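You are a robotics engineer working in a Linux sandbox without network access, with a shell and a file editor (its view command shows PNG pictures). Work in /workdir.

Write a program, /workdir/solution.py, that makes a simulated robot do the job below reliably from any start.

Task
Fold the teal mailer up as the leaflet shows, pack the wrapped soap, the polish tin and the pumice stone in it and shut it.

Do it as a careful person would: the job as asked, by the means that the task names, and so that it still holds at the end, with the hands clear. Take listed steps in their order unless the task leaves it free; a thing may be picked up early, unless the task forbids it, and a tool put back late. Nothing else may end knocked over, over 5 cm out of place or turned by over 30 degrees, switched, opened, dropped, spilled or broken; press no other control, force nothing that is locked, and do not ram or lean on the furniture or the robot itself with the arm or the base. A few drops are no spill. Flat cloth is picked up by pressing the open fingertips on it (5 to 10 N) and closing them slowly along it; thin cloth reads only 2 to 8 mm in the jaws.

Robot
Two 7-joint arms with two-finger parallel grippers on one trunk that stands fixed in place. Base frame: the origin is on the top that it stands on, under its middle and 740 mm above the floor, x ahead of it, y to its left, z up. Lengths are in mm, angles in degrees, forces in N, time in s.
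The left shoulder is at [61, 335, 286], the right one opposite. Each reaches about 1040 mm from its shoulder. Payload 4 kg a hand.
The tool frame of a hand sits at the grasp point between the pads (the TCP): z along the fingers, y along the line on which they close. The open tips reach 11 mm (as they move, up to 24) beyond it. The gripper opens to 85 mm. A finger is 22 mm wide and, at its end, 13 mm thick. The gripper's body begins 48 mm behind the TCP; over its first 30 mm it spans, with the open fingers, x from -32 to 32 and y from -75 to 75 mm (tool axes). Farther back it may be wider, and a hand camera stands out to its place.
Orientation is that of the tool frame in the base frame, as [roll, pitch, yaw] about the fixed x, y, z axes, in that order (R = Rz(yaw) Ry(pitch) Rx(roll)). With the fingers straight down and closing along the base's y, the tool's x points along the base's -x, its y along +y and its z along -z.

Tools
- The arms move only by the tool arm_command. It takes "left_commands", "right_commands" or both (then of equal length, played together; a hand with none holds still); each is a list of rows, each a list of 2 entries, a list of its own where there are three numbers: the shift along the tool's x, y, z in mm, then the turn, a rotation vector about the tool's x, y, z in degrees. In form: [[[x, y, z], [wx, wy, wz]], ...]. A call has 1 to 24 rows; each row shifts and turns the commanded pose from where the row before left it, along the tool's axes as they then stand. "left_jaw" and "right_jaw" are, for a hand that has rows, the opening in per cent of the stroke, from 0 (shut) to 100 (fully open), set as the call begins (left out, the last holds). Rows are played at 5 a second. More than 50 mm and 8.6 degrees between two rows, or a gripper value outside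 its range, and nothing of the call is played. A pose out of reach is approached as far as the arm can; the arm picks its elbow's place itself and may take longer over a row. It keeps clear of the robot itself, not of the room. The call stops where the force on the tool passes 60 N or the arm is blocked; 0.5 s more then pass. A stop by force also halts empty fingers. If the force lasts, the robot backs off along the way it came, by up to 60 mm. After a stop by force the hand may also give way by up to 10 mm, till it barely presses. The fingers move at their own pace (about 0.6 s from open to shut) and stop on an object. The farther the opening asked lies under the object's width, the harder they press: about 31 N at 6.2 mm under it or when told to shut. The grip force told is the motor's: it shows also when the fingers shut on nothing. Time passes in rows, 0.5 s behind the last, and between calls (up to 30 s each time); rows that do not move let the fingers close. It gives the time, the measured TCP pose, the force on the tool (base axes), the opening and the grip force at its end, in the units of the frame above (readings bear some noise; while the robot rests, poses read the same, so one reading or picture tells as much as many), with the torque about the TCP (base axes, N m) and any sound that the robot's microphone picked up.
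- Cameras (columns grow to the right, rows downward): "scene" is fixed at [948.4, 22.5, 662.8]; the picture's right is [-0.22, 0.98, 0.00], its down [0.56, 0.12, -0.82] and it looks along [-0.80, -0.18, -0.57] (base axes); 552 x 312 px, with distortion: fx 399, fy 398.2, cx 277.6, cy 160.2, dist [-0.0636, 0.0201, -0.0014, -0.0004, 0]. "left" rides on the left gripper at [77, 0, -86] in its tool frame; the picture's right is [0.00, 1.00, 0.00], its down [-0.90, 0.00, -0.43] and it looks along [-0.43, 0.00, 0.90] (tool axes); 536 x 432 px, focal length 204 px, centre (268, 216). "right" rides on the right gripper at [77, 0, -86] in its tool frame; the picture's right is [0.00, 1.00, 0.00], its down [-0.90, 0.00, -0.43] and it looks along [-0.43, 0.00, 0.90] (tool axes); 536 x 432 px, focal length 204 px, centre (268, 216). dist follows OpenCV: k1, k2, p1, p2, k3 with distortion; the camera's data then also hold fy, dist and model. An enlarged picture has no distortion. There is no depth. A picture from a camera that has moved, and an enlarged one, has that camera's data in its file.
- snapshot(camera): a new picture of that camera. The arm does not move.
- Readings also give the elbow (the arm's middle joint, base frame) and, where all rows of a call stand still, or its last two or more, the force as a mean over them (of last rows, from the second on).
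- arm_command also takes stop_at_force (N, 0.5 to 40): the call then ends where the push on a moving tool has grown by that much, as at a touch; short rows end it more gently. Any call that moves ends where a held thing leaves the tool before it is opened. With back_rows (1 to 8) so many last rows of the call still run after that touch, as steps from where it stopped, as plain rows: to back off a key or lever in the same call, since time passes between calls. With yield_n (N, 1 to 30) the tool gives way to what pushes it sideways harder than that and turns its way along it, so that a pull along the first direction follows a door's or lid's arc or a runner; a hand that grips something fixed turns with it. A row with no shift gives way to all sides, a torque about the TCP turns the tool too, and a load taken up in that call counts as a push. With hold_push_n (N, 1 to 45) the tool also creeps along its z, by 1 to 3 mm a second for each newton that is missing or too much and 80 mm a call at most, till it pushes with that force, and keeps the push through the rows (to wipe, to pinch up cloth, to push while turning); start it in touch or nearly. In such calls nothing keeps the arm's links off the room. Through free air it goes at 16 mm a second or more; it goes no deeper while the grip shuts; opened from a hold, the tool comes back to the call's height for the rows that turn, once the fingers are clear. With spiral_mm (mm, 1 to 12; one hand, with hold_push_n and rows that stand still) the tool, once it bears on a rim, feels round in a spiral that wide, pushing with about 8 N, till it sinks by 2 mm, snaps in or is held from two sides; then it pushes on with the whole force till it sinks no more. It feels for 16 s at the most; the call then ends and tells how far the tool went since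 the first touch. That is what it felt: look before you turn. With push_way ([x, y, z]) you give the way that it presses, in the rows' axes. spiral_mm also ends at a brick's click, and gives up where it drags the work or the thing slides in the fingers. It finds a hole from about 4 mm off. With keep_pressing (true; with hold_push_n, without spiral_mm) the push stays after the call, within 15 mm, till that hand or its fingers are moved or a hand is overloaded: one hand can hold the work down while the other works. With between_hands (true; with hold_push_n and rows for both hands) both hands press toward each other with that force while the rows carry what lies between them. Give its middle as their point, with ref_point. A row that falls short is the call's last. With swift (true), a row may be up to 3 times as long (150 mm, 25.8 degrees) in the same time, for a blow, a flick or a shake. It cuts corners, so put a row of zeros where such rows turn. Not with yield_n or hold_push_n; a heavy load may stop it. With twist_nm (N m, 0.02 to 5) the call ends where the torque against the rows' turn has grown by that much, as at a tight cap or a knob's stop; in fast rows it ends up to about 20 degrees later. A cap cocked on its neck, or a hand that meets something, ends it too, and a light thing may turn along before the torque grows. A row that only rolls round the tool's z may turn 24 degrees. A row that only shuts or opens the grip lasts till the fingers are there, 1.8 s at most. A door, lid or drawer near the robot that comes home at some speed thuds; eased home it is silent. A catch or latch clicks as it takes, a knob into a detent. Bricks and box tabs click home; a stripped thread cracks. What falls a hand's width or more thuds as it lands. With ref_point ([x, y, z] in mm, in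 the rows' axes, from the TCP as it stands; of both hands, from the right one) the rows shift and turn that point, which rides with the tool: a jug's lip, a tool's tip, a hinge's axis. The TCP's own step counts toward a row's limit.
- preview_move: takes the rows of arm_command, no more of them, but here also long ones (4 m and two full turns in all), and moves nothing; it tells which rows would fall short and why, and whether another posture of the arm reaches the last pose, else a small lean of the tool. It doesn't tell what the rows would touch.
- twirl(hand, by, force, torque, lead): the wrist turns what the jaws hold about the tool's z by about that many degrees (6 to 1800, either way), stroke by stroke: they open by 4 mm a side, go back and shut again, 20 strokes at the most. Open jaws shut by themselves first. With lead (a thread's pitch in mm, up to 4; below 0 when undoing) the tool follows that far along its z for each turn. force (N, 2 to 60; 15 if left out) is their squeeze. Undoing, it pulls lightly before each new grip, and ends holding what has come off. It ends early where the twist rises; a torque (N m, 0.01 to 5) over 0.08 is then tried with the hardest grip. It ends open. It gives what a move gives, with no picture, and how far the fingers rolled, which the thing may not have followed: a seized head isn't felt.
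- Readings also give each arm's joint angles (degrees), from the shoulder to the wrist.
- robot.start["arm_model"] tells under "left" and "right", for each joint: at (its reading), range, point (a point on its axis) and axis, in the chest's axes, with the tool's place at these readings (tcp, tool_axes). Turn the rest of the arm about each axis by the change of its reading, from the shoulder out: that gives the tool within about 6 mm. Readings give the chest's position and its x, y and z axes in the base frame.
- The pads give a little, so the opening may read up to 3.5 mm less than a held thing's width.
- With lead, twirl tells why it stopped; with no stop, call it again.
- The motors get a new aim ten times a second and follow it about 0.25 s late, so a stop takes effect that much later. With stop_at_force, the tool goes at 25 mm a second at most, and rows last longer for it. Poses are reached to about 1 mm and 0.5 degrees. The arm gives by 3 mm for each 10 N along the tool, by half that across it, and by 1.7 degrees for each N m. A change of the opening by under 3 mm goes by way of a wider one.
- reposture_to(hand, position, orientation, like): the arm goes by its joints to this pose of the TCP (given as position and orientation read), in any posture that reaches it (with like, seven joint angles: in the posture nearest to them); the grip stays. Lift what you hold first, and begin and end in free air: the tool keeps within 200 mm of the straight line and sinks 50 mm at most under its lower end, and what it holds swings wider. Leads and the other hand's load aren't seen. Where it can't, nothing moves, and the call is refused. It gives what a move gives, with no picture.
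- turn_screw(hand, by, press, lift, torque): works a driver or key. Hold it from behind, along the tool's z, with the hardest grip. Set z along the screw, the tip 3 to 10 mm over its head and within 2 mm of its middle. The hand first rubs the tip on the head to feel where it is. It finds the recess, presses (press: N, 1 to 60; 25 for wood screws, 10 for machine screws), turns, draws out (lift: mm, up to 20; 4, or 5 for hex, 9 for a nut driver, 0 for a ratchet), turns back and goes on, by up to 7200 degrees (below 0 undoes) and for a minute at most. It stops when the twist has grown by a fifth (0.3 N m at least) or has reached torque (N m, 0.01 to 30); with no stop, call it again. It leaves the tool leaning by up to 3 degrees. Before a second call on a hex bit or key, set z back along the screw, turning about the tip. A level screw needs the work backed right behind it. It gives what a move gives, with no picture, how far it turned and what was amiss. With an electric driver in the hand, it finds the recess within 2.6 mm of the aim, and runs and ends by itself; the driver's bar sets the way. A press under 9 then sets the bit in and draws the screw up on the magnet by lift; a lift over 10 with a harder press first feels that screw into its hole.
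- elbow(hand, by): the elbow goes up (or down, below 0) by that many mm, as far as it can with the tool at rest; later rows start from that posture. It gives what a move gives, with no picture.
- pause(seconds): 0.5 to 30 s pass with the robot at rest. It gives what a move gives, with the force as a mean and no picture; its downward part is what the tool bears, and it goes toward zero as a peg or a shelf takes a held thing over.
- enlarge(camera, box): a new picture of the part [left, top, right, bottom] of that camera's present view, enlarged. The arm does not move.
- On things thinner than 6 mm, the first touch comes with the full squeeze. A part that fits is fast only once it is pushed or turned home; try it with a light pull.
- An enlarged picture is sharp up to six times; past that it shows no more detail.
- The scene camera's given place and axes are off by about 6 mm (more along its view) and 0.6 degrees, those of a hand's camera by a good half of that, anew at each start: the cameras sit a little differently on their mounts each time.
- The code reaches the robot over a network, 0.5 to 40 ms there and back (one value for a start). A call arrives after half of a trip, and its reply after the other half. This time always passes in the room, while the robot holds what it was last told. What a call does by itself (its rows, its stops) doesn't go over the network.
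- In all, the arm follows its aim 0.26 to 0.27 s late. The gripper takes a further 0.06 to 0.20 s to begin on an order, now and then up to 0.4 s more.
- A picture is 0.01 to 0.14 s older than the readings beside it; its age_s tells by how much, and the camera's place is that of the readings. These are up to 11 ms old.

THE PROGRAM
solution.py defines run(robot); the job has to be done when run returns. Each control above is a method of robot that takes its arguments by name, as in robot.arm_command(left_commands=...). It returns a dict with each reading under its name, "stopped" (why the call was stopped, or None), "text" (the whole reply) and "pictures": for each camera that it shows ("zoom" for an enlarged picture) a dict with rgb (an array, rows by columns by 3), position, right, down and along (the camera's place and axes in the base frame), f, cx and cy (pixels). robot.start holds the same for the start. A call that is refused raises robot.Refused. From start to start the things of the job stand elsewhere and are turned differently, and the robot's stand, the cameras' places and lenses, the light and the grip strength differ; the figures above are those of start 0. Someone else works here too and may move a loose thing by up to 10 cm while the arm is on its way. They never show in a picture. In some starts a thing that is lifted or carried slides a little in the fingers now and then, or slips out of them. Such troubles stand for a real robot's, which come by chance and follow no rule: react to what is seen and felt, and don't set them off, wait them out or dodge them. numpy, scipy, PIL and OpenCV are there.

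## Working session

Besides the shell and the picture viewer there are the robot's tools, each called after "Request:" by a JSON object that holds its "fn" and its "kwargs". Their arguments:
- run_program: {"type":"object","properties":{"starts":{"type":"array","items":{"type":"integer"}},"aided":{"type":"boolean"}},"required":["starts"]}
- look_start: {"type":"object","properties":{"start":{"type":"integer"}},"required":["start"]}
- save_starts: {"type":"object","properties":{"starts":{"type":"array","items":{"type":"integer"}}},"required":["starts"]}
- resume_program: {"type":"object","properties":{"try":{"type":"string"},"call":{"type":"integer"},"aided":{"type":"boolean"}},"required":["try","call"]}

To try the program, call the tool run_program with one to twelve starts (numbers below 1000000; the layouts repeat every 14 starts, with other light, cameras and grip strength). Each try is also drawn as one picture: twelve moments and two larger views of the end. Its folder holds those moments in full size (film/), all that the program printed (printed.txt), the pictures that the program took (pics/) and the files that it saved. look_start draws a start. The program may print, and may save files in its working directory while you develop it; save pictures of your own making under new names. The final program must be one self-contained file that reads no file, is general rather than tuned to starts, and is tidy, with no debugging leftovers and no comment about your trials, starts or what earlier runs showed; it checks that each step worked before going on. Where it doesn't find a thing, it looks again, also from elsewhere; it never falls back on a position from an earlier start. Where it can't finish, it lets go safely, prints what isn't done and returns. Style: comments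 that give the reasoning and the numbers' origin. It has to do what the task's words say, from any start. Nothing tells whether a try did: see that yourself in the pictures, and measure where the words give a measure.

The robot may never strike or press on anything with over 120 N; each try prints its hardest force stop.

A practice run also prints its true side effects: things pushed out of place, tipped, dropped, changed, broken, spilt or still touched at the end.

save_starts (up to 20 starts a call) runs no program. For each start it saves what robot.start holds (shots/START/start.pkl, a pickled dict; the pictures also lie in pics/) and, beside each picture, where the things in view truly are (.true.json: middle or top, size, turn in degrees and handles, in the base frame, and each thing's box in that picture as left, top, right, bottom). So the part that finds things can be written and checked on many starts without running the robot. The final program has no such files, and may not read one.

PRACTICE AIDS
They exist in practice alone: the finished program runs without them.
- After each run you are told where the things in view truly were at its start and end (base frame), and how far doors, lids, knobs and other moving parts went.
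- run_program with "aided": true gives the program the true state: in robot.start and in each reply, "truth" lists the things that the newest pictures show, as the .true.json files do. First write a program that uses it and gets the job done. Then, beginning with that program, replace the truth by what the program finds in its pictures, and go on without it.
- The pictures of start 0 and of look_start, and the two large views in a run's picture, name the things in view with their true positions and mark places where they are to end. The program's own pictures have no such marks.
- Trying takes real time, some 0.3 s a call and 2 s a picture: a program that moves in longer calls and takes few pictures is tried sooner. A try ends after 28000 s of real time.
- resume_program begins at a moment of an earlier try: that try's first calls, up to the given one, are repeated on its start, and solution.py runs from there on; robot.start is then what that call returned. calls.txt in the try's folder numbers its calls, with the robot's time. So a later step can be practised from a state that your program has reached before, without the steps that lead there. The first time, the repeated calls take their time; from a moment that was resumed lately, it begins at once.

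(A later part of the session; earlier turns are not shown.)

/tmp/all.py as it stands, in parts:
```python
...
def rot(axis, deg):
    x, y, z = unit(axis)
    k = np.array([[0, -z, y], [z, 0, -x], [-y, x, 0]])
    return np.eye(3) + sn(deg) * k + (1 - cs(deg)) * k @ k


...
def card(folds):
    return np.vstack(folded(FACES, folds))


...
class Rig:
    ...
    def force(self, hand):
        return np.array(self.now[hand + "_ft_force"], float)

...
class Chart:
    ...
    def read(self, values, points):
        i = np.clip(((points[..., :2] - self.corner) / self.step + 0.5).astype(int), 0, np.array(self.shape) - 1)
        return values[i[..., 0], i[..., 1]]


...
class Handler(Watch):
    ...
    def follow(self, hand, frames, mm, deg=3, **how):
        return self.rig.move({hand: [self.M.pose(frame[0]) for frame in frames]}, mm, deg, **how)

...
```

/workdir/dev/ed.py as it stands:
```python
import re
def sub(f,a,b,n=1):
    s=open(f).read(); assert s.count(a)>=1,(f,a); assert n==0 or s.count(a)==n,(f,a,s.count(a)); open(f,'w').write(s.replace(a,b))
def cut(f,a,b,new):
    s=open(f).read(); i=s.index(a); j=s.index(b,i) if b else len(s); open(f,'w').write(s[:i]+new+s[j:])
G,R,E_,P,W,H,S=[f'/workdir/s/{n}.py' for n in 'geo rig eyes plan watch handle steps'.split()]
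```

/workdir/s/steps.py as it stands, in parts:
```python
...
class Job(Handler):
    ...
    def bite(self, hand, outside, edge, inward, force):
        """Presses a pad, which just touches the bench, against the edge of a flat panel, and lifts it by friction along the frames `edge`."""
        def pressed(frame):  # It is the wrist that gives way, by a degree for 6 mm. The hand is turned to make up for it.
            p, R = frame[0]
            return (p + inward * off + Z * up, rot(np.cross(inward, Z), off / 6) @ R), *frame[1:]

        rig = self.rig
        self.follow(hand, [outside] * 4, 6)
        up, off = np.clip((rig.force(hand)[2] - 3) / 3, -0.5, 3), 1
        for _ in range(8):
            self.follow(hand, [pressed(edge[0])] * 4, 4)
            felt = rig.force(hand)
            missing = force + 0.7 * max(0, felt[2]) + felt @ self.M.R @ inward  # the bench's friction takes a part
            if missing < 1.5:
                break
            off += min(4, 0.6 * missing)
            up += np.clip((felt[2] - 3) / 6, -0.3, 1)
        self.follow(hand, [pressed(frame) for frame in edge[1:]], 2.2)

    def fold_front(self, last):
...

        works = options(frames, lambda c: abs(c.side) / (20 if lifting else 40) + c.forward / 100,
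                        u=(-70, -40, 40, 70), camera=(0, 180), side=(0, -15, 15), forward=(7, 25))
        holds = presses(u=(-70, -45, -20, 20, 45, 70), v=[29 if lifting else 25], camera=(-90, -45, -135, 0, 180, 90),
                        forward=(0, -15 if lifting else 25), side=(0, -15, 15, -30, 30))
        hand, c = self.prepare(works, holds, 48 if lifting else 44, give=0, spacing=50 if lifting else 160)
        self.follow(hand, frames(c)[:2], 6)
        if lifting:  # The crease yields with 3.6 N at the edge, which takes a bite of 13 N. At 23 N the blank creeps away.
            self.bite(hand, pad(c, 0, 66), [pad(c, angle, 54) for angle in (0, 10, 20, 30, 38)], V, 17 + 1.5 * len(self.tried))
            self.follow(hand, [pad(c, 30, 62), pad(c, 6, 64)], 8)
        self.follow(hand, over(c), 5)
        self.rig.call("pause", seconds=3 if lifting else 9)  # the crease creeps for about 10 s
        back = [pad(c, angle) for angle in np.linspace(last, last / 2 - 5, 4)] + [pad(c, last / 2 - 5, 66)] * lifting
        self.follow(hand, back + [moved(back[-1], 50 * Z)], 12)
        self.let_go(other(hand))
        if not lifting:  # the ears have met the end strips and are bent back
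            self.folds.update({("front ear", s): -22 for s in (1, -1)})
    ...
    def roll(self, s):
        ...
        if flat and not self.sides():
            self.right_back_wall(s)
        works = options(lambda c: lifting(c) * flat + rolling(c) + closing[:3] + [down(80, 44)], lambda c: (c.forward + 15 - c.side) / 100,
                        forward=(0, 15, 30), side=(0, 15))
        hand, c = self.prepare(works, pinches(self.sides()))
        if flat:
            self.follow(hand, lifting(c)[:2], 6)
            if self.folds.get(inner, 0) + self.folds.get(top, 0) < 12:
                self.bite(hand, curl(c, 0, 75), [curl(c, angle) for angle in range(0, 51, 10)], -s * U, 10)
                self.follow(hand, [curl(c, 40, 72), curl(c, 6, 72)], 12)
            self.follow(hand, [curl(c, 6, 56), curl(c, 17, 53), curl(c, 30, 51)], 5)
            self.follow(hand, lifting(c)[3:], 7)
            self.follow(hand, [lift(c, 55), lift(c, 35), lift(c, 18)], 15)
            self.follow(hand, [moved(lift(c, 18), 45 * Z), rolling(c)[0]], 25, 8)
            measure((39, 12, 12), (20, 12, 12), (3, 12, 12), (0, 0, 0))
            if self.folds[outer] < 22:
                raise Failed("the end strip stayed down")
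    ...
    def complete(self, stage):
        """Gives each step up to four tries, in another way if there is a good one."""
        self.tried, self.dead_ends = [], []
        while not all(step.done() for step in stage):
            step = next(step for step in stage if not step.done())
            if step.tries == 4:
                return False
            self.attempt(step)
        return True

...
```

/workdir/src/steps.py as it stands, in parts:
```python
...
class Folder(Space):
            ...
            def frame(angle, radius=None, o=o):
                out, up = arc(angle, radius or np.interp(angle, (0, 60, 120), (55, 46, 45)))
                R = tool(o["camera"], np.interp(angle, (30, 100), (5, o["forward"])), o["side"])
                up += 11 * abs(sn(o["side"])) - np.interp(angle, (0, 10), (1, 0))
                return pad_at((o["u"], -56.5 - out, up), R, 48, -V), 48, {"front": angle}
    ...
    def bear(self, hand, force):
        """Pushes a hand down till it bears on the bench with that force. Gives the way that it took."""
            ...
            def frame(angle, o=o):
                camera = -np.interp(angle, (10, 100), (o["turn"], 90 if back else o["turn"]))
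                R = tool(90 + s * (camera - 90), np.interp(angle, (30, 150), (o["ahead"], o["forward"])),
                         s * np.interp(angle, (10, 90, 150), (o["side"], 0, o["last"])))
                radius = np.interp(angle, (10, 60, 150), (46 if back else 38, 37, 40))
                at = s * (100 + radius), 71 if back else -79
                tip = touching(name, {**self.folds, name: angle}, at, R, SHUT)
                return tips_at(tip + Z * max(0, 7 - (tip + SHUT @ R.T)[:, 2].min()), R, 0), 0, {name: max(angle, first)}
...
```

Request:
{"fn": "run_program", "kwargs": {"starts": [53,54,56,63], "aided": true}}

```text
start 53: the program ran to its end; ended at 1284 s after 1000 calls; force stops 0; side effects: none; picture: runs/080_start53/film.png
truly, at the start (base frame, mm): teal mailer middle [258.0, -1.0, 2.0], turned 102.0 degrees; wrapped soap middle [321.0, 319.0, 9.0], turned -66.0 degrees; teal mailer inside top [254.0, -2.0, 3.0], turned 102.0 degrees; polish tin middle [186.0, 361.0, 9.0], turned -163.0 degrees; pumice stone middle [4.0, 225.0, 9.0], turned -121.0 degrees; teal mailer front wall middle [343.0, 16.0, 2.0], turned to 0.0 degrees (shut 90.0, open 0.0); teal mailer right front ear middle [316.0, 138.0, 2.0], turned to -0.0 degrees (shut 90.0, open 0.0); teal mailer right outer wall middle [231.0, 130.0, 2.0], turned to -0.0 degrees (shut 90.0, open 0.0); teal mailer left front ear middle [367.0, -106.0, 2.0], turned to -0.0 degrees (shut 90.0, open 0.0); teal mailer right wall top middle [224.0, 163.0, 2.0], turned to 0.0 degrees (shut 90.0, open 0.0); terminal cap middle [345.0, 500.0, 13.0], turned 90.0 degrees; terminal cap middle [345.0, 445.0, 13.0], turned 90.0 degrees; brass thumb nut middle [345.0, 565.0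, 18.0], turned 90.0 degrees; heating element middle [205.0, 510.0, 68.0], turned 90.0 degrees; heating element middle [205.0, 445.0, 68.0], turned 90.0 degrees; teal mailer right inner wall middle [217.0, 196.0, 2.0], turned to 0.0 degrees (shut 90.0, open 0.0)
truly, at the end (base frame, mm): teal mailer middle [220.0, -75.0, 2.0], turned 45.0 degrees; wrapped soap middle [253.0, -34.0, 12.0], turned -45.0 degrees; teal mailer inside top [217.0, -72.0, 3.0], turned 45.0 degrees; pumice stone middle [217.0, -71.0, 12.0], turned -46.0 degrees; drainer frame middle [275.0, -650.0, 20.0], turned 90.0 degrees; tall peg middle [275.0, -445.0, 59.0], turned 90.0 degrees; ball finial middle [348.0, -448.0, 17.0], turned 90.0 degrees; tall peg middle [210.0, -445.0, 59.0], turned 90.0 degrees; rail post middle [185.0, -852.0, 87.0], turned 90.0 degrees; terminal cap middle [345.0, 445.0, 13.0], turned 90.0 degrees; teal mailer right wall top middle [291.0, -4.0, 63.0], turned to 76.9 degrees (shut 90.0, open 0.0); tall peg middle [275.0, -388.0, 59.0], turned 90.0 degrees; cloth rail middle [120.0, -650.0, 19.0], turned 90.0 degrees; teal mailer right back ear middle [269.0, 18.0, 31.0], turned to 89.5 degrees (shut 90.0, open 0.0); teal mailer right outer wall middle [293.0, -2.0, 32.0], turned to 89.7 degrees (shut 90.0, open 0.0); ball finial middle [348.0, -388.0, 17.0], turned 90.0 degrees
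truly, parts that move: teal mailer front wall turns from 90 (shut) to 0 (open) degrees: 0 at the start, 0 to 149 on the way, 88.8 at the end; teal mailer right front ear turns from 90 (shut) to 0 (open) degrees: -0 at the start, -36.5 to 164.8 on the way, 89.5 at the end; teal mailer right outer wall turns from 90 (shut) to 0 (open) degrees: -0 at the start, -0.1 to 90.5 on the way, 89.7 at the end; teal mailer left front ear turns from 90 (shut) to 0 (open) degrees: -0 at the start, -36.5 to 163.4 on the way, 89.5 at the end; teal mailer right wall top turns from 90 (shut) to 0 (open) degrees: 0 at the start, -0.2 to 80.2 on the way, 76.9 at the end; teal mailer right inner wall turns from 90 (shut) to 0 (open) degrees: 0 at the start, 0 to 133.7 on the way, 102.3 at the end; teal mailer left inner wall turns from 90 (shut) to 0 (open) degrees: 0 at the start, 0 to 134.2 on the way, 102.9 at the end; teal mailer left wall top turns from 90 (shut) to 0 (open) degrees: 0 at the start, 0 to 80.4 on the way, 76.3 at the end
Could not lift the front wall: it did not hold
Could not lift the front wall: it did not hold
Could not lift the front wall: it did not hold
calls 1000 pics 183 t 1284 cpu 98

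start 54: the program ran to its end; ended at 2633 s after 2411 calls; force stops 0; side effects: none; picture: runs/080_start54/film.png
truly, at the start (base frame, mm): teal mailer middle [185.0, -97.0, 2.0], turned 95.0 degrees; wrapped soap middle [213.0, 275.0, 9.0], turned -33.0 degrees; teal mailer inside top [181.0, -98.0, 3.0], turned 95.0 degrees; polish tin middle [24.0, 193.0, 9.0], turned -35.0 degrees; pumice stone middle [106.0, 217.0, 9.0], turned -79.0 degrees; teal mailer front wall middle [271.0, -90.0, 2.0], turned to 0.0 degrees (shut 90.0, open 0.0); teal mailer right front ear middle [259.0, 34.0, 2.0], turned to -0.0 degrees (shut 90.0, open 0.0); teal mailer left front ear middle [281.0, -215.0, 2.0], turned to -0.0 degrees (shut 90.0, open 0.0); teal mailer right outer wall middle [173.0, 36.0, 2.0], turned to -0.0 degrees (shut 90.0, open 0.0); brass thumb nut middle [295.0, 515.0, 18.0], turned 90.0 degrees; teal mailer right wall top middle [170.0, 70.0, 2.0], turned to 0.0 degrees (shut 90.0, open 0.0); terminal cap middle [295.0, 395.0, 13.0], turned 90.0 degrees; teal mailer right inner wall middle [167.0, 103.0, 2.0], turned to 0.0 degrees (shut 90.0, open 0.0); teal mailer left outer wall middle [196.0, -231.0, 2.0], turned to -0.0 degrees (shut 90.0, open 0.0); teal mailer back wall middle [98.0, -105.0, 2.0], turned to -0.0 degrees (shut 90.0, open 0.0); teal mailer right back ear middle [89.0, 20.0, 2.0], turned to 0.0 degrees (shut 90.0, open 0.0)
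truly, at the end (base frame, mm): teal mailer middle [243.0, -24.0, 2.0], turned 105.0 degrees; wrapped soap middle [219.0, 27.0, 12.0], turned 15.0 degrees; teal mailer inside top [239.0, -25.0, 3.0], turned 105.0 degrees; polish tin middle [24.0, 193.0, 9.0], turned -35.0 degrees; pumice stone middle [106.0, 217.0, 9.0], turned -79.0 degrees; ball finial middle [298.0, -438.0, 17.0], turned 90.0 degrees; ball finial middle [298.0, -498.0, 17.0], turned 90.0 degrees; teal mailer right wall top middle [217.0, 73.0, 63.0], turned to 77.5 degrees (shut 90.0, open 0.0); teal mailer right front ear middle [247.0, 81.0, 31.0], turned to 89.5 degrees (shut 90.0, open 0.0); tall peg middle [225.0, -438.0, 59.0], turned 90.0 degrees; tall peg middle [225.0, -495.0, 59.0], turned 90.0 degrees; teal mailer right outer wall middle [216.0, 76.0, 32.0], turned to 89.7 degrees (shut 90.0, open 0.0); teal mailer right inner wall middle [217.0, 69.0, 34.0], turned to 101.7 degrees (shut 90.0, open 0.0); teal mailer front wall middle [297.0, -9.0, 32.0], turned to 89.8 degrees (shut 90.0, open 0.0); heating element middle [155.0, 395.0, 68.0], turned 90.0 degrees; clamp bar middle [232.0, 423.0, 14.0], turned 90.0 degrees
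truly, parts that move: teal mailer front wall turns from 90 (shut) to 0 (open) degrees: 0 at the start, 0 to 147.2 on the way, 89.8 at the end; teal mailer right front ear turns from 90 (shut) to 0 (open) degrees: -0 at the start, -28.5 to 161.7 on the way, 89.5 at the end; teal mailer left front ear turns from 90 (shut) to 0 (open) degrees: -0 at the start, -28.5 to 161.1 on the way, 89.5 at the end; teal mailer right outer wall turns from 90 (shut) to 0 (open) degrees: -0 at the start, -0.1 to 90.6 on the way, 89.7 at the end; teal mailer right wall top turns from 90 (shut) to 0 (open) degrees: 0 at the start, -0.4 to 80.1 on the way, 77.5 at the end; teal mailer right inner wall turns from 90 (shut) to 0 (open) degrees: 0 at the start, 0 to 129.2 on the way, 101.7 at the end; teal mailer left outer wall turns from 90 (shut) to 0 (open) degrees: -0 at the start, -0 to 90.2 on the way, 89.6 at the end; teal mailer back wall turns from 90 (shut) to 0 (open) degrees: -0 at the start, -0.1 to 153.7 on the way, 83.7 at the end
Could not pack the polish tin: the polish tin can't be taken
Could not pack the polish tin: the polish tin can't be taken
Could not pack the polish tin: the polish tin can't be taken
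Could not pack the polish tin: the polish tin can't be taken
Not done: pack the polish tin, push the polish tin aside, pack the pumice stone, fold the first wing, fold the second wing, fold the tuck flap, shut the lid
calls 2411 pics 410 t 2633 cpu 96

start 56: the program ran to its end; ended at 2358 s after 2066 calls; force stops 0; side effects: none; picture: runs/080_start56/film.png
truly, at the start (base frame, mm): teal mailer middle [135.0, -168.0, 2.0], turned 48.0 degrees; wrapped soap middle [358.0, 9.0, 9.0], turned 72.0 degrees; teal mailer inside top [132.0, -165.0, 3.0], turned 48.0 degrees; pumice stone middle [235.0, 158.0, 9.0], turned 82.0 degrees; heating element middle [388.0, 170.0, 68.0], turned 45.0 degrees; heating element middle [434.0, 216.0, 68.0], turned 45.0 degrees; rod thermostat middle [350.0, 252.0, 79.0], turned 45.0 degrees; clamp bar middle [463.0, 136.0, 14.0], turned 45.0 degrees; anode rod middle [413.0, 308.0, 60.0], turned 45.0 degrees; terminal cap middle [487.0, 71.0, 13.0], turned 45.0 degrees; terminal cap middle [526.0, 110.0, 13.0], turned 45.0 degrees; anode seal middle [526.0, 202.0, 16.0], turned 45.0 degrees; brass thumb nut middle [572.0, 156.0, 18.0], turned 45.0 degrees; heater flange middle [622.0, 291.0, 94.0], turned 45.0 degrees; teal mailer right inner wall middle [271.0, -19.0, 2.0], turned to 0.0 degrees (shut 90.0, open 0.0); teal mailer right wall top middle [248.0, -44.0, 2.0], turned to 0.0 degrees (shut 90.0, open 0.0)
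truly, at the end (base frame, mm): teal mailer middle [302.0, 1.0, 50.0], turned 128.0 degrees; wrapped soap middle [89.0, -190.0, 11.0], turned 45.0 degrees; teal mailer inside top [299.0, -1.0, 47.0], turned 128.0 degrees; polish tin middle [112.0, 142.0, 9.0], turned 180.0 degrees; rod thermostat middle [350.0, 252.0, 79.0], turned 45.0 degrees; heating element middle [434.0, 216.0, 68.0], turned 45.0 degrees; heating element middle [388.0, 170.0, 68.0], turned 45.0 degrees; anode rod middle [413.0, 308.0, 60.0], turned 45.0 degrees; clamp bar middle [463.0, 136.0, 14.0], turned 45.0 degrees; anode seal middle [526.0, 202.0, 16.0], turned 45.0 degrees; heater flange middle [622.0, 291.0, 94.0], turned 45.0 degrees; teal mailer front wall middle [304.0, 2.0, 114.0], turned to 88.9 degrees (shut 90.0, open 0.0); brass thumb nut middle [572.0, 156.0, 18.0], turned 45.0 degrees; terminal cap middle [526.0, 110.0, 13.0], turned 45.0 degrees; teal mailer left wall top middle [323.0, -111.0, 81.0], turned to 79.9 degrees (shut 90.0, open 0.0); terminal cap middle [487.0, 71.0, 13.0], turned 45.0 degrees
truly, parts that move: teal mailer right inner wall turns from 90 (shut) to 0 (open) degrees: 0 at the start, 0 to 125.4 on the way, 98.5 at the end; teal mailer right wall top turns from 90 (shut) to 0 (open) degrees: 0 at the start, 0 to 83.3 on the way, 80.7 at the end; teal mailer right front ear turns from 90 (shut) to 0 (open) degrees: -0 at the start, -20.4 to 162.6 on the way, 89.5 at the end; teal mailer right outer wall turns from 90 (shut) to 0 (open) degrees: -0 at the start, -0.1 to 90.5 on the way, 89.6 at the end; teal mailer front wall turns from 90 (shut) to 0 (open) degrees: 0 at the start, -0.3 to 143.7 on the way, 88.9 at the end; teal mailer right back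 ear turns from 90 (shut) to 0 (open) degrees: 0 at the start, -23.8 to 162.6 on the way, 89.7 at the end; teal mailer back wall turns from 90 (shut) to 0 (open) degrees: -0 at the start, -0 to 153.9 on the way, 83.2 at the end; teal mailer right lid wing turns from 90 (shut) to 0 (open) degrees: 0 at the start, 0 to 0.2 on the way, 0.1 at the end
Could not pack the wrapped soap: the wrapped soap comes down on something
Could not pack the wrapped soap: the wrapped soap can't be taken
Could not pack the wrapped soap: the wrapped soap can't be taken
Could not pack the wrapped soap: the wrapped soap can't be taken
Not done: pack the wrapped soap, push the wrapped soap aside, pack the polish tin, push the polish tin aside, pack the pumice stone, fold the first wing, fold the second wing, fold the tuck flap, shut the lid
calls 2066 pics 341 t 2358 cpu 162

start 63: the program ran to its end; ended at 1197 s after 927 calls; force stops 0; side effects: none; picture: runs/080_start63/film.png
truly, at the start (base frame, mm): teal mailer middle [165.0, -195.0, 2.0], turned 46.0 degrees; wrapped soap middle [381.0, 53.0, 9.0], turned 139.0 degrees; teal mailer inside top [163.0, -192.0, 3.0], turned 46.0 degrees; polish tin middle [139.0, 210.0, 9.0], turned 126.0 degrees; pumice stone middle [242.0, 47.0, 9.0], turned -80.0 degrees; heating element middle [388.0, 170.0, 68.0], turned 45.0 degrees; heating element middle [434.0, 216.0, 68.0], turned 45.0 degrees; rod thermostat middle [350.0, 252.0, 79.0], turned 45.0 degrees; clamp bar middle [463.0, 136.0, 14.0], turned 45.0 degrees; terminal cap middle [487.0, 71.0, 13.0], turned 45.0 degrees; terminal cap middle [526.0, 110.0, 13.0], turned 45.0 degrees; brass thumb nut middle [572.0, 156.0, 18.0], turned 45.0 degrees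; anode seal middle [526.0, 202.0, 16.0], turned 45.0 degrees; anode rod middle [413.0, 308.0, 60.0], turned 45.0 degrees; heater flange middle [622.0, 291.0, 94.0], turned 45.0 degrees; teal mailer right front ear middle [314.0, -165.0, 2.0], turned to -0.0 degrees (shut 90.0, open 0.0)
truly, at the end (base frame, mm): rod thermostat middle [350.0, 252.0, 79.0], turned 45.0 degrees; anode rod middle [413.0, 308.0, 60.0], turned 45.0 degrees; heating element middle [434.0, 216.0, 68.0], turned 45.0 degrees; heating element middle [388.0, 170.0, 68.0], turned 45.0 degrees; heater flange middle [622.0, 291.0, 94.0], turned 45.0 degrees; heater flange leaflet middle [357.0, 555.0, 133.0], turned 45.0 degrees; anode seal middle [526.0, 202.0, 16.0], turned 45.0 degrees; clamp bar middle [463.0, 136.0, 14.0], turned 45.0 degrees; terminal cap middle [526.0, 110.0, 13.0], turned 45.0 degrees; teal mailer right front ear middle [341.0, -76.0, 31.0], turned to 89.5 degrees (shut 90.0, open 0.0); teal mailer right wall top middle [349.0, -45.0, 63.0], turned to 78.6 degrees (shut 90.0, open 0.0); terminal cap middle [487.0, 71.0, 13.0], turned 45.0 degrees; teal mailer right outer wall middle [352.0, -46.0, 32.0], turned to 89.7 degrees (shut 90.0, open 0.0); teal mailer right inner wall middle [346.0, -44.0, 34.0], turned to 100.6 degrees (shut 90.0, open 0.0); teal mailer right lid wing middle [339.0, -42.0, 38.0], turned to 96.1 degrees (shut 90.0, open 0.0); teal mailer front wall middle [238.0, -74.0, 32.0], turned to 88.9 degrees (shut 90.0, open 0.0)
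truly, parts that move: teal mailer right front ear turns from 90 (shut) to 0 (open) degrees: -0 at the start, -16.8 to 163.3 on the way, 89.5 at the end; teal mailer right outer wall turns from 90 (shut) to 0 (open) degrees: 0 at the start, -0.2 to 90.5 on the way, 89.7 at the end; teal mailer right wall top turns from 90 (shut) to 0 (open) degrees: 0 at the start, -0.1 to 81.6 on the way, 78.6 at the end; teal mailer right inner wall turns from 90 (shut) to 0 (open) degrees: 0 at the start, -0.2 to 123.7 on the way, 100.6 at the end; teal mailer front wall turns from 90 (shut) to 0 (open) degrees: -0 at the start, -0 to 142.4 on the way, 88.9 at the end; teal mailer right back ear turns from 90 (shut) to 0 (open) degrees: 0 at the start, -32.6 to 160.8 on the way, 89.5 at the end; teal mailer back wall turns from 90 (shut) to 0 (open) degrees: -0 at the start, -0.1 to 149.4 on the way, 91.3 at the end; teal mailer right lid wing turns from 90 (shut) to 0 (open) degrees: 0 at the start, -4.6 to 172 on the way, 96.1 at the end
Could not pack the wrapped soap: stopped in row 12 (left hand): the arm was blocked (upper arm on something outside); the commanded pose is now the measured one
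calls 927 pics 177 t 1197 cpu 84
```

```bash
cd /workdir; ./sm2 $(cd runs; ls -d 080*)
```

```text
## 080_start53
 | 1 find mailer and goods | 2 lift front wall 2.3 FAILED it did not hold | 3 lift front wall 2.6 FAILED it did not hold | 4 lift front wall 2.3 FAILED it did not hold | 5 lift front wall 2.3 | 6 fold front wall 1.3 | 7 raise back wall 1.4* 0.6 | 8 fold back wall 0.9* 0.4 | 9 fold first front ear 0.8* 0.1 | 10 fold first back ear 1.4* 1.1 | 11 roll first side wall 0.1 1.3 | 12 fold second front ear 0.8* 0.3 | 13 fold second back ear 2.1* 1.6 | 14 roll second side wall 0.5 | 15 pack wrapped soap 0.8 | 16 push wrapped soap aside 0.0 | 17 pack polish tin 2.3 | 18 push polish tin aside 0.0 | 19 pack pumice stone 0.7 | 20 fold first wing 1.3* 0.4 | 21 fold second wing 1.1* 0.7 | 22 fold tuck flap 0.6 | 23 shut lid 0.9* 0.4
## 080_start54
 | 1 find mailer and goods | 2 lift front wall 2.3 | 3 fold front wall 1.7 | 4 raise back wall 1.5* 0.5 | 5 fold back wall 0.8* 0.4 | 6 fold first front ear 1.0* 0.3 | 7 fold first back ear 1.9* 1.4 | 8 roll first side wall 0.1 1.1 | 9 fold second front ear 0.9* 0.1 | 10 fold second back ear 1.2 | 11 roll second side wall 0.6 | 12 pack wrapped soap 0.3 | 13 push wrapped soap aside 0.0 | 14 pack polish tin 0.4 0.4 0.4 0.4 0.4 0.4 0.4 0.4 FAILED the polish tin can't be taken | 15 pack polish tin 0.8 0.8 0.8 0.8 0.8 0.8 0.8 0.8 FAILED the polish tin can't be taken | 16 pack polish tin 0.9 0.9 0.9 0.9 0.9 0.9 0.9 0.9 FAILED the polish tin can't be taken | 17 pack polish tin 1.3 1.3 1.3 1.3 1.3 1.3 1.3 1.3 FAILED the polish tin can't be taken
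## 080_start56
 | 1 find mailer and goods | 2 lift front wall 3.1* 1.5 | 3 fold front wall 4.9* 3.8* 1.9 | 4 raise back wall 1.7* 1.5* 0.9 | 5 fold back wall 0.8* 0.3 | 6 fold first front ear 1.5* 0.6 | 7 fold first back ear 3.2* 3.2* 2.1 | 8 roll first side wall 0.4 2.3* 1.6 | 9 fold second front ear 1.1* 0.3 | 10 fold second back ear 2.0 | 11 roll second side wall 0.6 | 12 pack wrapped soap 1.0 FAILED the wrapped soap comes down on something | 13 pack wrapped soap 3.7 6.8 6.8 6.7 6.7 6.7 6.7 6.7 FAILED the wrapped soap can't be taken | 14 pack wrapped soap 7.1 7.1 7.1 7.1 7.1 7.1 7.1 7.1 FAILED the wrapped soap can't be taken | 15 pack wrapped soap 7.2 7.2 7.2 7.2 7.2 7.2 7.2 7.2 FAILED the wrapped soap can't be taken
## 080_start63
 | 1 find mailer and goods | 2 lift front wall 2.5* 0.8 | 3 fold front wall 3.7* 2.5 | 4 raise back wall 2.9* 3.0* 2.1* 2.1* 0.9 | 5 fold back wall 1.2* 0.4 | 6 fold first front ear 1.2* 0.6 | 7 fold first back ear 1.6 | 8 roll first side wall 0.6 2.2* 1.5 | 9 fold second front ear 1.1* 0.1 | 10 fold second back ear 1.1 | 11 roll second side wall 0.5 | 12 pack wrapped soap 0.5 FAILED stopped in row 12 (left hand): the arm was blocked (upper arm on something outside); the comm | 13 pack wrapped soap 1.0 | 14 push wrapped soap aside 0.0 | 15 pack polish tin 0.9 | 16 push polish tin aside 0.0 | 17 pack pumice stone 1.1 | 18 fold first wing 1.2* 0.4 | 19 fold second wing 1.3* 0.8 | 20 fold tuck flap 0.7 | 21 shut lid 0.9* 0.5
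```

```bash
cd /workdir; W=170 ./lg 080_start53 2 5 | grep -v "elbow\|bear \|reposture\|take \|withdraw\|let_go" | cut -c1-165 | head -64
```

```text
=== 2 lift the front wall call 46 t 39 cpu 4
 plan 2.32 at [257.5 -1.5 101.7] stay right [u=-70 cam=180 sid=0 for=7] hold [u=-20 v=29 cam=90 for=-15 sid=0] 2.7s
 look#59 [258.1 -1.3 101.7] [0,0],0.3 share 0.95 0.1s
 look#71 [259.5 -2.6 101.6] [2,1],0.4 share 0.93 0.1s
72 69s fold_front (lF[8,1,45]) R[-72,-99,4] F[0,0,5] w48.3 [2,1],0.4 
73 70s bite (lF[9,1,44]) R[-72,-99,4] F[-1,-1,6] w48.3 lean[0.2 6.3] [1,1],0.4 
74 72s bite (lF[9,1,45]) R[-72,-91,4] F[0,-8,1] w49.8 lean[0.4 6.2] [1,1],0.4 
75 74s bite (lF[7,1,45]) R[-72,-90,4] F[-2,-13,0] w50.6 lean[0.3 6.3] [1,1],0.4 
76 75s bite (lF[8,3,44]) R[-72,-83,6] F[-1,-5,10] w49.7 lean[0.7 6.7] [1,1],-0.6 
77 77s bite (lF[9,2,45]) R[-71,-79,7] F[0,-5,10] w49.2 lean[0.6 7.5] [1,1],-0.6 
78 78s bite (lF[8,1,44]) R[-71,-75,7] F[0,-3,6] w49.2 lean[0.5 8.4] [1,1],-0.6 
79 80s bite (lF[9,2,45]) R[-72,-70,8] F[0,-5,8] w49.2 lean[0.5 8.9] [1,1],-0.6 
80 81s bite (lF[8,2,45]) R[-72,-66,8] F[1,-4,7] w49.2 lean[0.6 9.7] [1,1],-0.6 
81 83s bite (lF[9,2,46]) R[-72,-60,8] F[0,-3,6] w48.8 lean[ 0.5 10.5] [1,1],-0.6 
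82 87s bite (lF[9,2,44]) R[-72,-43,39] F[0,-1,1] w48.5 lean[ 0.3 12.2] [1,1],-0.6 
83 90s fold_front (lF[9,1,45]) R[-73,-97,6] F[0,-1,-1] w48.5 [1,1],-0.6 
84 93s fold_front (lF[8,3,44]) R[-73,-58,41] F[0,0,0] w48.5 [1,1],-0.6 
85 97s fold_front L[-21,32,5] F[7,3,45] w0.1 R[-73,-58,41] F[-1,0,0] w48.5 [0,2],-0.6 
86 100s fold_front (lF[8,2,45]) R[-72,-93,79] F[1,0,0] w48.5 [0,2],-0.6 
 look#89 [259. -3.6 101.3] [2,1],-0.3 share 0.94 fw=-0/-0 0.1s
FAILED it did not hold
 look#136 [257.3 -2.7 101.4] [1,-1],-0.4 share 0.97 fw=-0/-0 3.8s
=== 3 lift the front wall call 136 t 143 cpu 11
 plan 2.58 at [257.3 -2.7 101.4] stay left [u=40 cam=180 sid=0 for=7] hold [u=-20 v=29 cam=90 for=-15 sid=0] 3.0s
 look#141 [258.4 -3.5 101.5] [2,0],-0.5 share 0.96 fw=-0/-0 0.1s
 look#152 [258.2 -3.4 101.5] [1,0],-0.5 share 0.92 fw=-2/-0 0.1s
153 161s fold_front L[42,-98,4] F[0,1,3] w48.9 (rF[-5,3,46]) [1,0],-0.5 
154 163s bite L[42,-98,4] F[1,0,3] w48.9 lean[-0.3 7. ] (rF[-5,3,47]) [1,0],-0.5 
155 165s bite L[41,-87,6] F[2,-3,5] w49.2 lean[-0.3 6.5] (rF[-4,3,47]) [1,0],-0.5 
156 166s bite L[41,-82,6] F[0,-4,5] w49.2 lean[-0.5 7. ] (rF[-5,3,47]) [1,0],-0.5 
157 168s bite L[40,-78,7] F[1,-4,6] w49.2 lean[-0.4 7.8] (rF[-4,3,47]) [1,0],-0.5 
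158 169s bite L[41,-73,7] F[0,-2,6] w49.2 lean[-0.3 8.5] (rF[-4,2,46]) [1,0],-0.5 
159 171s bite L[40,-69,8] F[0,-3,5] w49.2 lean[-0.5 9. ] (rF[-5,4,47]) [1,0],-0.5 
160 172s bite L[40,-65,8] F[0,-3,5] w49.2 lean[-0.2 9.7] (rF[-5,3,47]) [1,0],-0.5 
161 174s bite L[40,-60,8] F[0,-3,6] w49.2 lean[-0.5 10.3] (rF[-4,3,47]) [1,0],-0.5 
162 176s bite L[41,-56,9] F[0,-2,4] w49.2 lean[-0.2 11.1] (rF[-4,4,46]) [1,0],-0.5 
163 180s bite L[42,-39,41] F[-1,1,1] w48.7 lean[-0.2 12.2] (rF[-4,3,45]) [1,0],-0.5 
164 183s fold_front L[42,-93,9] F[0,1,0] w48.7 (rF[-4,3,47]) [1,0],-0.5 
165 186s fold_front L[43,-55,44] F[-1,0,0] w48.7 (rF[-4,2,46]) [1,0],-0.5 
166 190s fold_front L[43,-55,44] F[0,0,0] w48.7 R[-19,28,5] F[-4,2,46] w0.0 [1,0],-0.5 
167 192s fold_front L[44,-92,84] F[0,-1,0] w48.7 (rF[-5,3,46]) [1,0],-0.5 
 look#170 [258.1 -3. 101.5] [1,0],-0.5 share 0.93 fw=-1/-0 0.1s
FAILED it did not hold
 look#217 [257.2 -2.8 101.5] [1,-1],-0.5 share 0.96 fw=-0/-0 4.0s
=== 4 lift the front wall call 217 t 242 cpu 18
 plan 2.32 at [257.2 -2.8 101.5] stay left [u=70 cam=180 sid=0 for=7] hold [u=20 v=29 cam=90 for=-15 sid=0] 2.9s
 look#223 [258.2 -3.1 101.4] [1,0],-0.4 share 0.96 fw=-1/-0 0.1s
 look#236 [258.1 -2.9 101.5] [1,0],-0.5 share 0.93 fw=-1/-0 0.1s
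237 263s fold_front L[70,-96,4] F[0,0,1] w48.8 (rF[-7,3,51]) [1,0],-0.5 
238 264s bite L[70,-96,4] F[0,0,0] w48.8 lean[-0. 6.8] (rF[-6,4,50]) [1,0],-0.5 
239 266s bite L[68,-86,6] F[0,-4,6] w49.0 lean[-0.4 6.5] (rF[-6,4,50]) [1,0],-0.5 
240 268s bite L[68,-82,7] F[0,-3,5] w49.0 lean[-0.6 7. ] (rF[-7,4,50]) [1,0],-0.5 
241 269s bite L[68,-77,7] F[1,-4,6] w49.0 lean[-0.3 7.7] (rF[-5,4,50]) [1,0],-0.5 
242 271s bite L[68,-71,7] F[0,-2,5] w49.0 lean[-0.2 8.8] (rF[-7,4,50]) [1,0],-0.5 
243 272s bite L[68,-68,8] F[-1,-3,5] w49.0 lean[-0.4 9.3] (rF[-6,5,49]) [1,0],-0.5 
244 274s bite L[68,-64,8] F[0,-4,6] w49.0 lean[-0.6 9.7] (rF[-6,3,50]) [1,0],-0.5 
245 276s bite L[68,-60,8] F[-1,-3,5] w49.0 lean[-0.4 10.4] (rF[-6,4,50]) [1,0],-0.5 
246 277s bite L[69,-57,9] F[0,-3,7] w49.0 lean[-0.4 11.1] (rF[-7,3,50]) [1,0],-0.5 
247 282s bite L[69,-39,40] F[0,0,0] w48.8 lean[-0.3 12.5] (rF[-6,3,49]) [1,0],-0.5 
248 284s fold_front L[69,-94,9] F[0,-1,1] w48.8 (rF[-6,4,50]) [1,0],-0.5 
249 288s fold_front L[69,-55,44] F[0,1,0] w48.8 (rF[-6,4,50]) [1,0],-0.5 
250 291s fold_front L[70,-55,44] F[0,1,1] w48.8 R[21,30,5] F[-6,4,50] w0.0 [1,0],-0.5 
251 294s fold_front L[70,-92,81] F[0,0,0] w48.8 (rF[-7,3,50]) [1,0],-0.5 
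 look#254 [258.1 -2.6 101.5] [1,0],-0.5 share 0.94 fw=-1/-0 0.1s
```

```bash
cd /workdir; for f in runs/07[5-9]*/log.txt runs/080*/log.txt; do awk -v f=${f:5:11} '/^===/{if(s)print s; s=""; r=($0~/lift the front/); if(r)s=f" "$2":"; n=0} r&&/ bite /{l=$0; gsub(/\([lr]F[^)]*\)/,"",l); match(l,/[LR]\[[^]]*\] F\[[^]]*\]/); x=substr(l,RSTART,RLENGTH); split(x,a,/[][,]/); if(n++<7) s=s" "a[3]"/"a[4]"("a[7]","a[8]")"} r&&/FAILED/{s=s" FAIL"} END{if(s)print s}' $f; done
```

```text
075_start13 2: -99/0(0,2) -93/1(-10,0) -92/1(-14,0) -91/1(-15,-1) -91/1(0,1) 30/8(7,46) -89/3(-14,-1)
075_start14 2: -99/2(0,0) -92/3(-12,-1) -91/3(-16,0) -80/42(-13,4)
075_start16 2: -98/6(0,3) -92/5(-7,1) -91/6(-11,1) -91/6(-13,1) -90/6(-16,3) -90/6(-17,3) -90/6(-17,3)
076_start16 2: -100/6(-1,0) -92/7(-6,-1) -91/7(-9,0) -91/7(-12,1) -90/7(-14,1) -90/7(-16,1) -90/7(-18,0)
076_start5/ 2: -99/3(0,4) -90/2(-5,3) -90/3(-10,2) -89/3(-15,1) -88/3(-17,1) -75/39(-14,5)
076_start6/ 2: -98/1(1,0) -92/1(-18,2) -91/3(0,0) 28/4(12,52) -76/39(0,0) FAIL
076_start6/ 3: -97/1(1,3) -93/0(-18,3) -93/0(-22,0) -92/5(1,0) 27/8(11,54) -74/36(0,-1) FAIL
076_start6/ 4: -97/1(0,-1) -92/2(-17,3) -91/2(-23,4) -78/38(-19,9)
077_start1/ 2: -99/4(-1,8) -92/4(-12,2) -91/4(-15,4) -90/4(-18,2) -77/39(-16,6)
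077_start10 2: -99/4(1,2) -92/4(-6,3) -91/4(-12,2) -90/4(-14,1) -89/4(-15,1) -88/4(-18,2) -76/39(-15,6)
077_start16 2: -101/7(0,2) -92/7(-4,2) -91/7(-9,2) -91/7(-12,2) -90/7(-13,1) -90/8(-15,3) -90/8(-19,3)
077_start9/ 2: -99/2(0,0) -92/3(-8,-2) -91/4(-12,0) -90/4(-16,0) -77/40(-12,4)
080_start53 2: -99/4(-1,6) -91/4(-8,1) -90/4(-13,0) -83/6(-5,10) -79/7(-5,10) -75/7(-3,6) -70/8(-5,8) FAIL
080_start53 3: -98/4(0,3) -87/6(-3,5) -82/6(-4,5) -78/7(-4,6) -73/7(-2,6) -69/8(-3,5) -65/8(-3,5) FAIL
080_start53 4: -96/4(0,0) -86/6(-4,6) -82/7(-3,5) -77/7(-4,6) -71/7(-2,5) -68/8(-3,5) -64/8(-4,6) FAIL
080_start53 5: -100/4(0,3) -91/5(-7,0) -91/5(-11,1) -90/5(-15,1) -88/5(-20,1) -88/5(-20,2) -87/5(-23,1)
080_start54 2: -99/4(0,7) -92/4(-9,0) -91/4(-14,0) -90/4(-16,0) -79/38(-14,4)
080_start56 2: -100/0(0,0) -91/0(-6,1) -90/1(-17,-1) -79/40(-12,3)
080_start63 2: -99/0(0,0) -92/1(-15,-2) -91/1(-18,0) -79/41(-11,2)
```

```bash
cd /workdir; python3 - <<'E'
exec(open('dev/ed.py').read())
cut(S,'''        """Presses a pad, which just touches''','''        self.follow(hand, [pressed(frame) for frame in edge[1:]], 2.2)''','''        """Presses a pad against the edge of a flat panel, and lifts it by friction along the frames `edge`.

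        The pad bears on the bench meanwhile: from 1 mm higher it would ride up onto the card."""
        def pressed(frame):  # It is the wrist that gives way, by a degree for 6 mm. The hand is turned to make up for it.
            p, R = frame[0]
            return (p + inward * off + Z * up, rot(np.cross(inward, Z), off / 6) @ R), *frame[1:]

        rig = self.rig
        self.follow(hand, [outside] * 4, 6)
        up, off = rig.bear(hand, 8)[2], 0
        for _ in range(8):
            self.follow(hand, [pressed(edge[0])] * 3, 2.5)
            felt = rig.force(hand)
            missing = force + felt @ self.M.R @ inward
            if missing < 1.5:
                break
            off += min(4, 0.6 * missing)
            up += np.clip((felt[2] - 6) / 5, -0.8, 1)
''')
sub(S,"V, 17 + 1.5 * len(self.tried))","V, 18 + len(self.tried))")
sub(S,"-s * U, 10)","-s * U, 11)")
sub(S,"up to four tries","up to six tries")
sub(S,"step.tries == 4","step.tries == 6")
E
sed -n '/def bite/,/def fold_front/p' s/steps.py; W=170 ./lg 080_start54 14 | grep -v "elbow\|bear \|reposture\|take \|withdraw\|let_go" | cut -c1-165 | head -24; W=170 ./lg 080_start54 1 | grep see
```

```text
    def bite(self, hand, outside, edge, inward, force):
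        """Presses a pad against the edge of a flat panel, and lifts it by friction along the frames `edge`.

        The pad bears on the bench meanwhile: from 1 mm higher it would ride up onto the card."""
        def pressed(frame):  # It is the wrist that gives way, by a degree for 6 mm. The hand is turned to make up for it.
            p, R = frame[0]
            return (p + inward * off + Z * up, rot(np.cross(inward, Z), off / 6) @ R), *frame[1:]

        rig = self.rig
        self.follow(hand, [outside] * 4, 6)
        up, off = rig.bear(hand, 8)[2], 0
        for _ in range(8):
            self.follow(hand, [pressed(edge[0])] * 3, 2.5)
            felt = rig.force(hand)
            missing = force + felt @ self.M.R @ inward
            if missing < 1.5:
                break
            off += min(4, 0.6 * missing)
            up += np.clip((felt[2] - 6) / 5, -0.8, 1)
        self.follow(hand, [pressed(frame) for frame in edge[1:]], 2.2)

    def fold_front(self, last):
=== 14 pack the polish tin call 492 t 644 cpu 43
 plan 0.41 at [235.7 -24.4 105.4] stay right [lea=(0,0) tur=-90] hold [None] 0.0s
 see polish tin [ 23. 193. 0.] true [24.0,193.0,9.0] -35.0
 plan 0.41 at [235.7 -24.4 105.4] stay right [lea=(0,0) tur=-90] hold [None] 0.0s
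 see polish tin [ 23. 193. 0.] true [24.0,193.0,9.0] -35.0
 plan 0.41 at [235.7 -24.4 105.4] stay right [lea=(0,0) tur=-90] hold [None] 0.0s
 see polish tin [ 23. 193. 0.] true [24.0,193.0,9.0] -35.0
 plan 0.41 at [235.7 -24.4 105.4] stay right [lea=(0,0) tur=-90] hold [None] 0.0s
 see polish tin [ 23. 193. 0.] true [24.0,193.0,9.0] -35.0
 plan 0.41 at [235.7 -24.4 105.4] stay right [lea=(0,0) tur=-90] hold [None] 0.0s
 see polish tin [ 24. 193. 0.] true [24.0,193.0,9.0] -35.0
 plan 0.41 at [235.7 -24.4 105.4] stay right [lea=(0,0) tur=-90] hold [None] 0.0s
 see polish tin [ 23. 193. 0.] true [24.0,193.0,9.0] -35.0
 plan 0.41 at [235.7 -24.4 105.4] stay right [lea=(0,0) tur=-90] hold [None] 0.0s
 see polish tin [ 23. 193. 0.] true [24.0,193.0,9.0] -35.0
 plan 0.41 at [235.7 -24.4 105.4] stay right [lea=(0,0) tur=-90] hold [None] 0.0s
 see polish tin [ 23. 193. 0.] true [24.0,193.0,9.0] -35.0
FAILED the polish tin can't be taken
 look#978 [238.4 -24.5 105.3] [-1,-5],-0.3 share 0.70 bw=87/84 l=-33/-32 3.0s
 see wrapped soap [211. 271. 146.] true [213.0,275.0,9.0] -33.0
 see polish tin [ 24. 192. 0.] true [24.0,193.0,9.0] -35.0
 see pumice stone [107. 210. 100.] true [106.0,217.0,9.0] -79.0
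```

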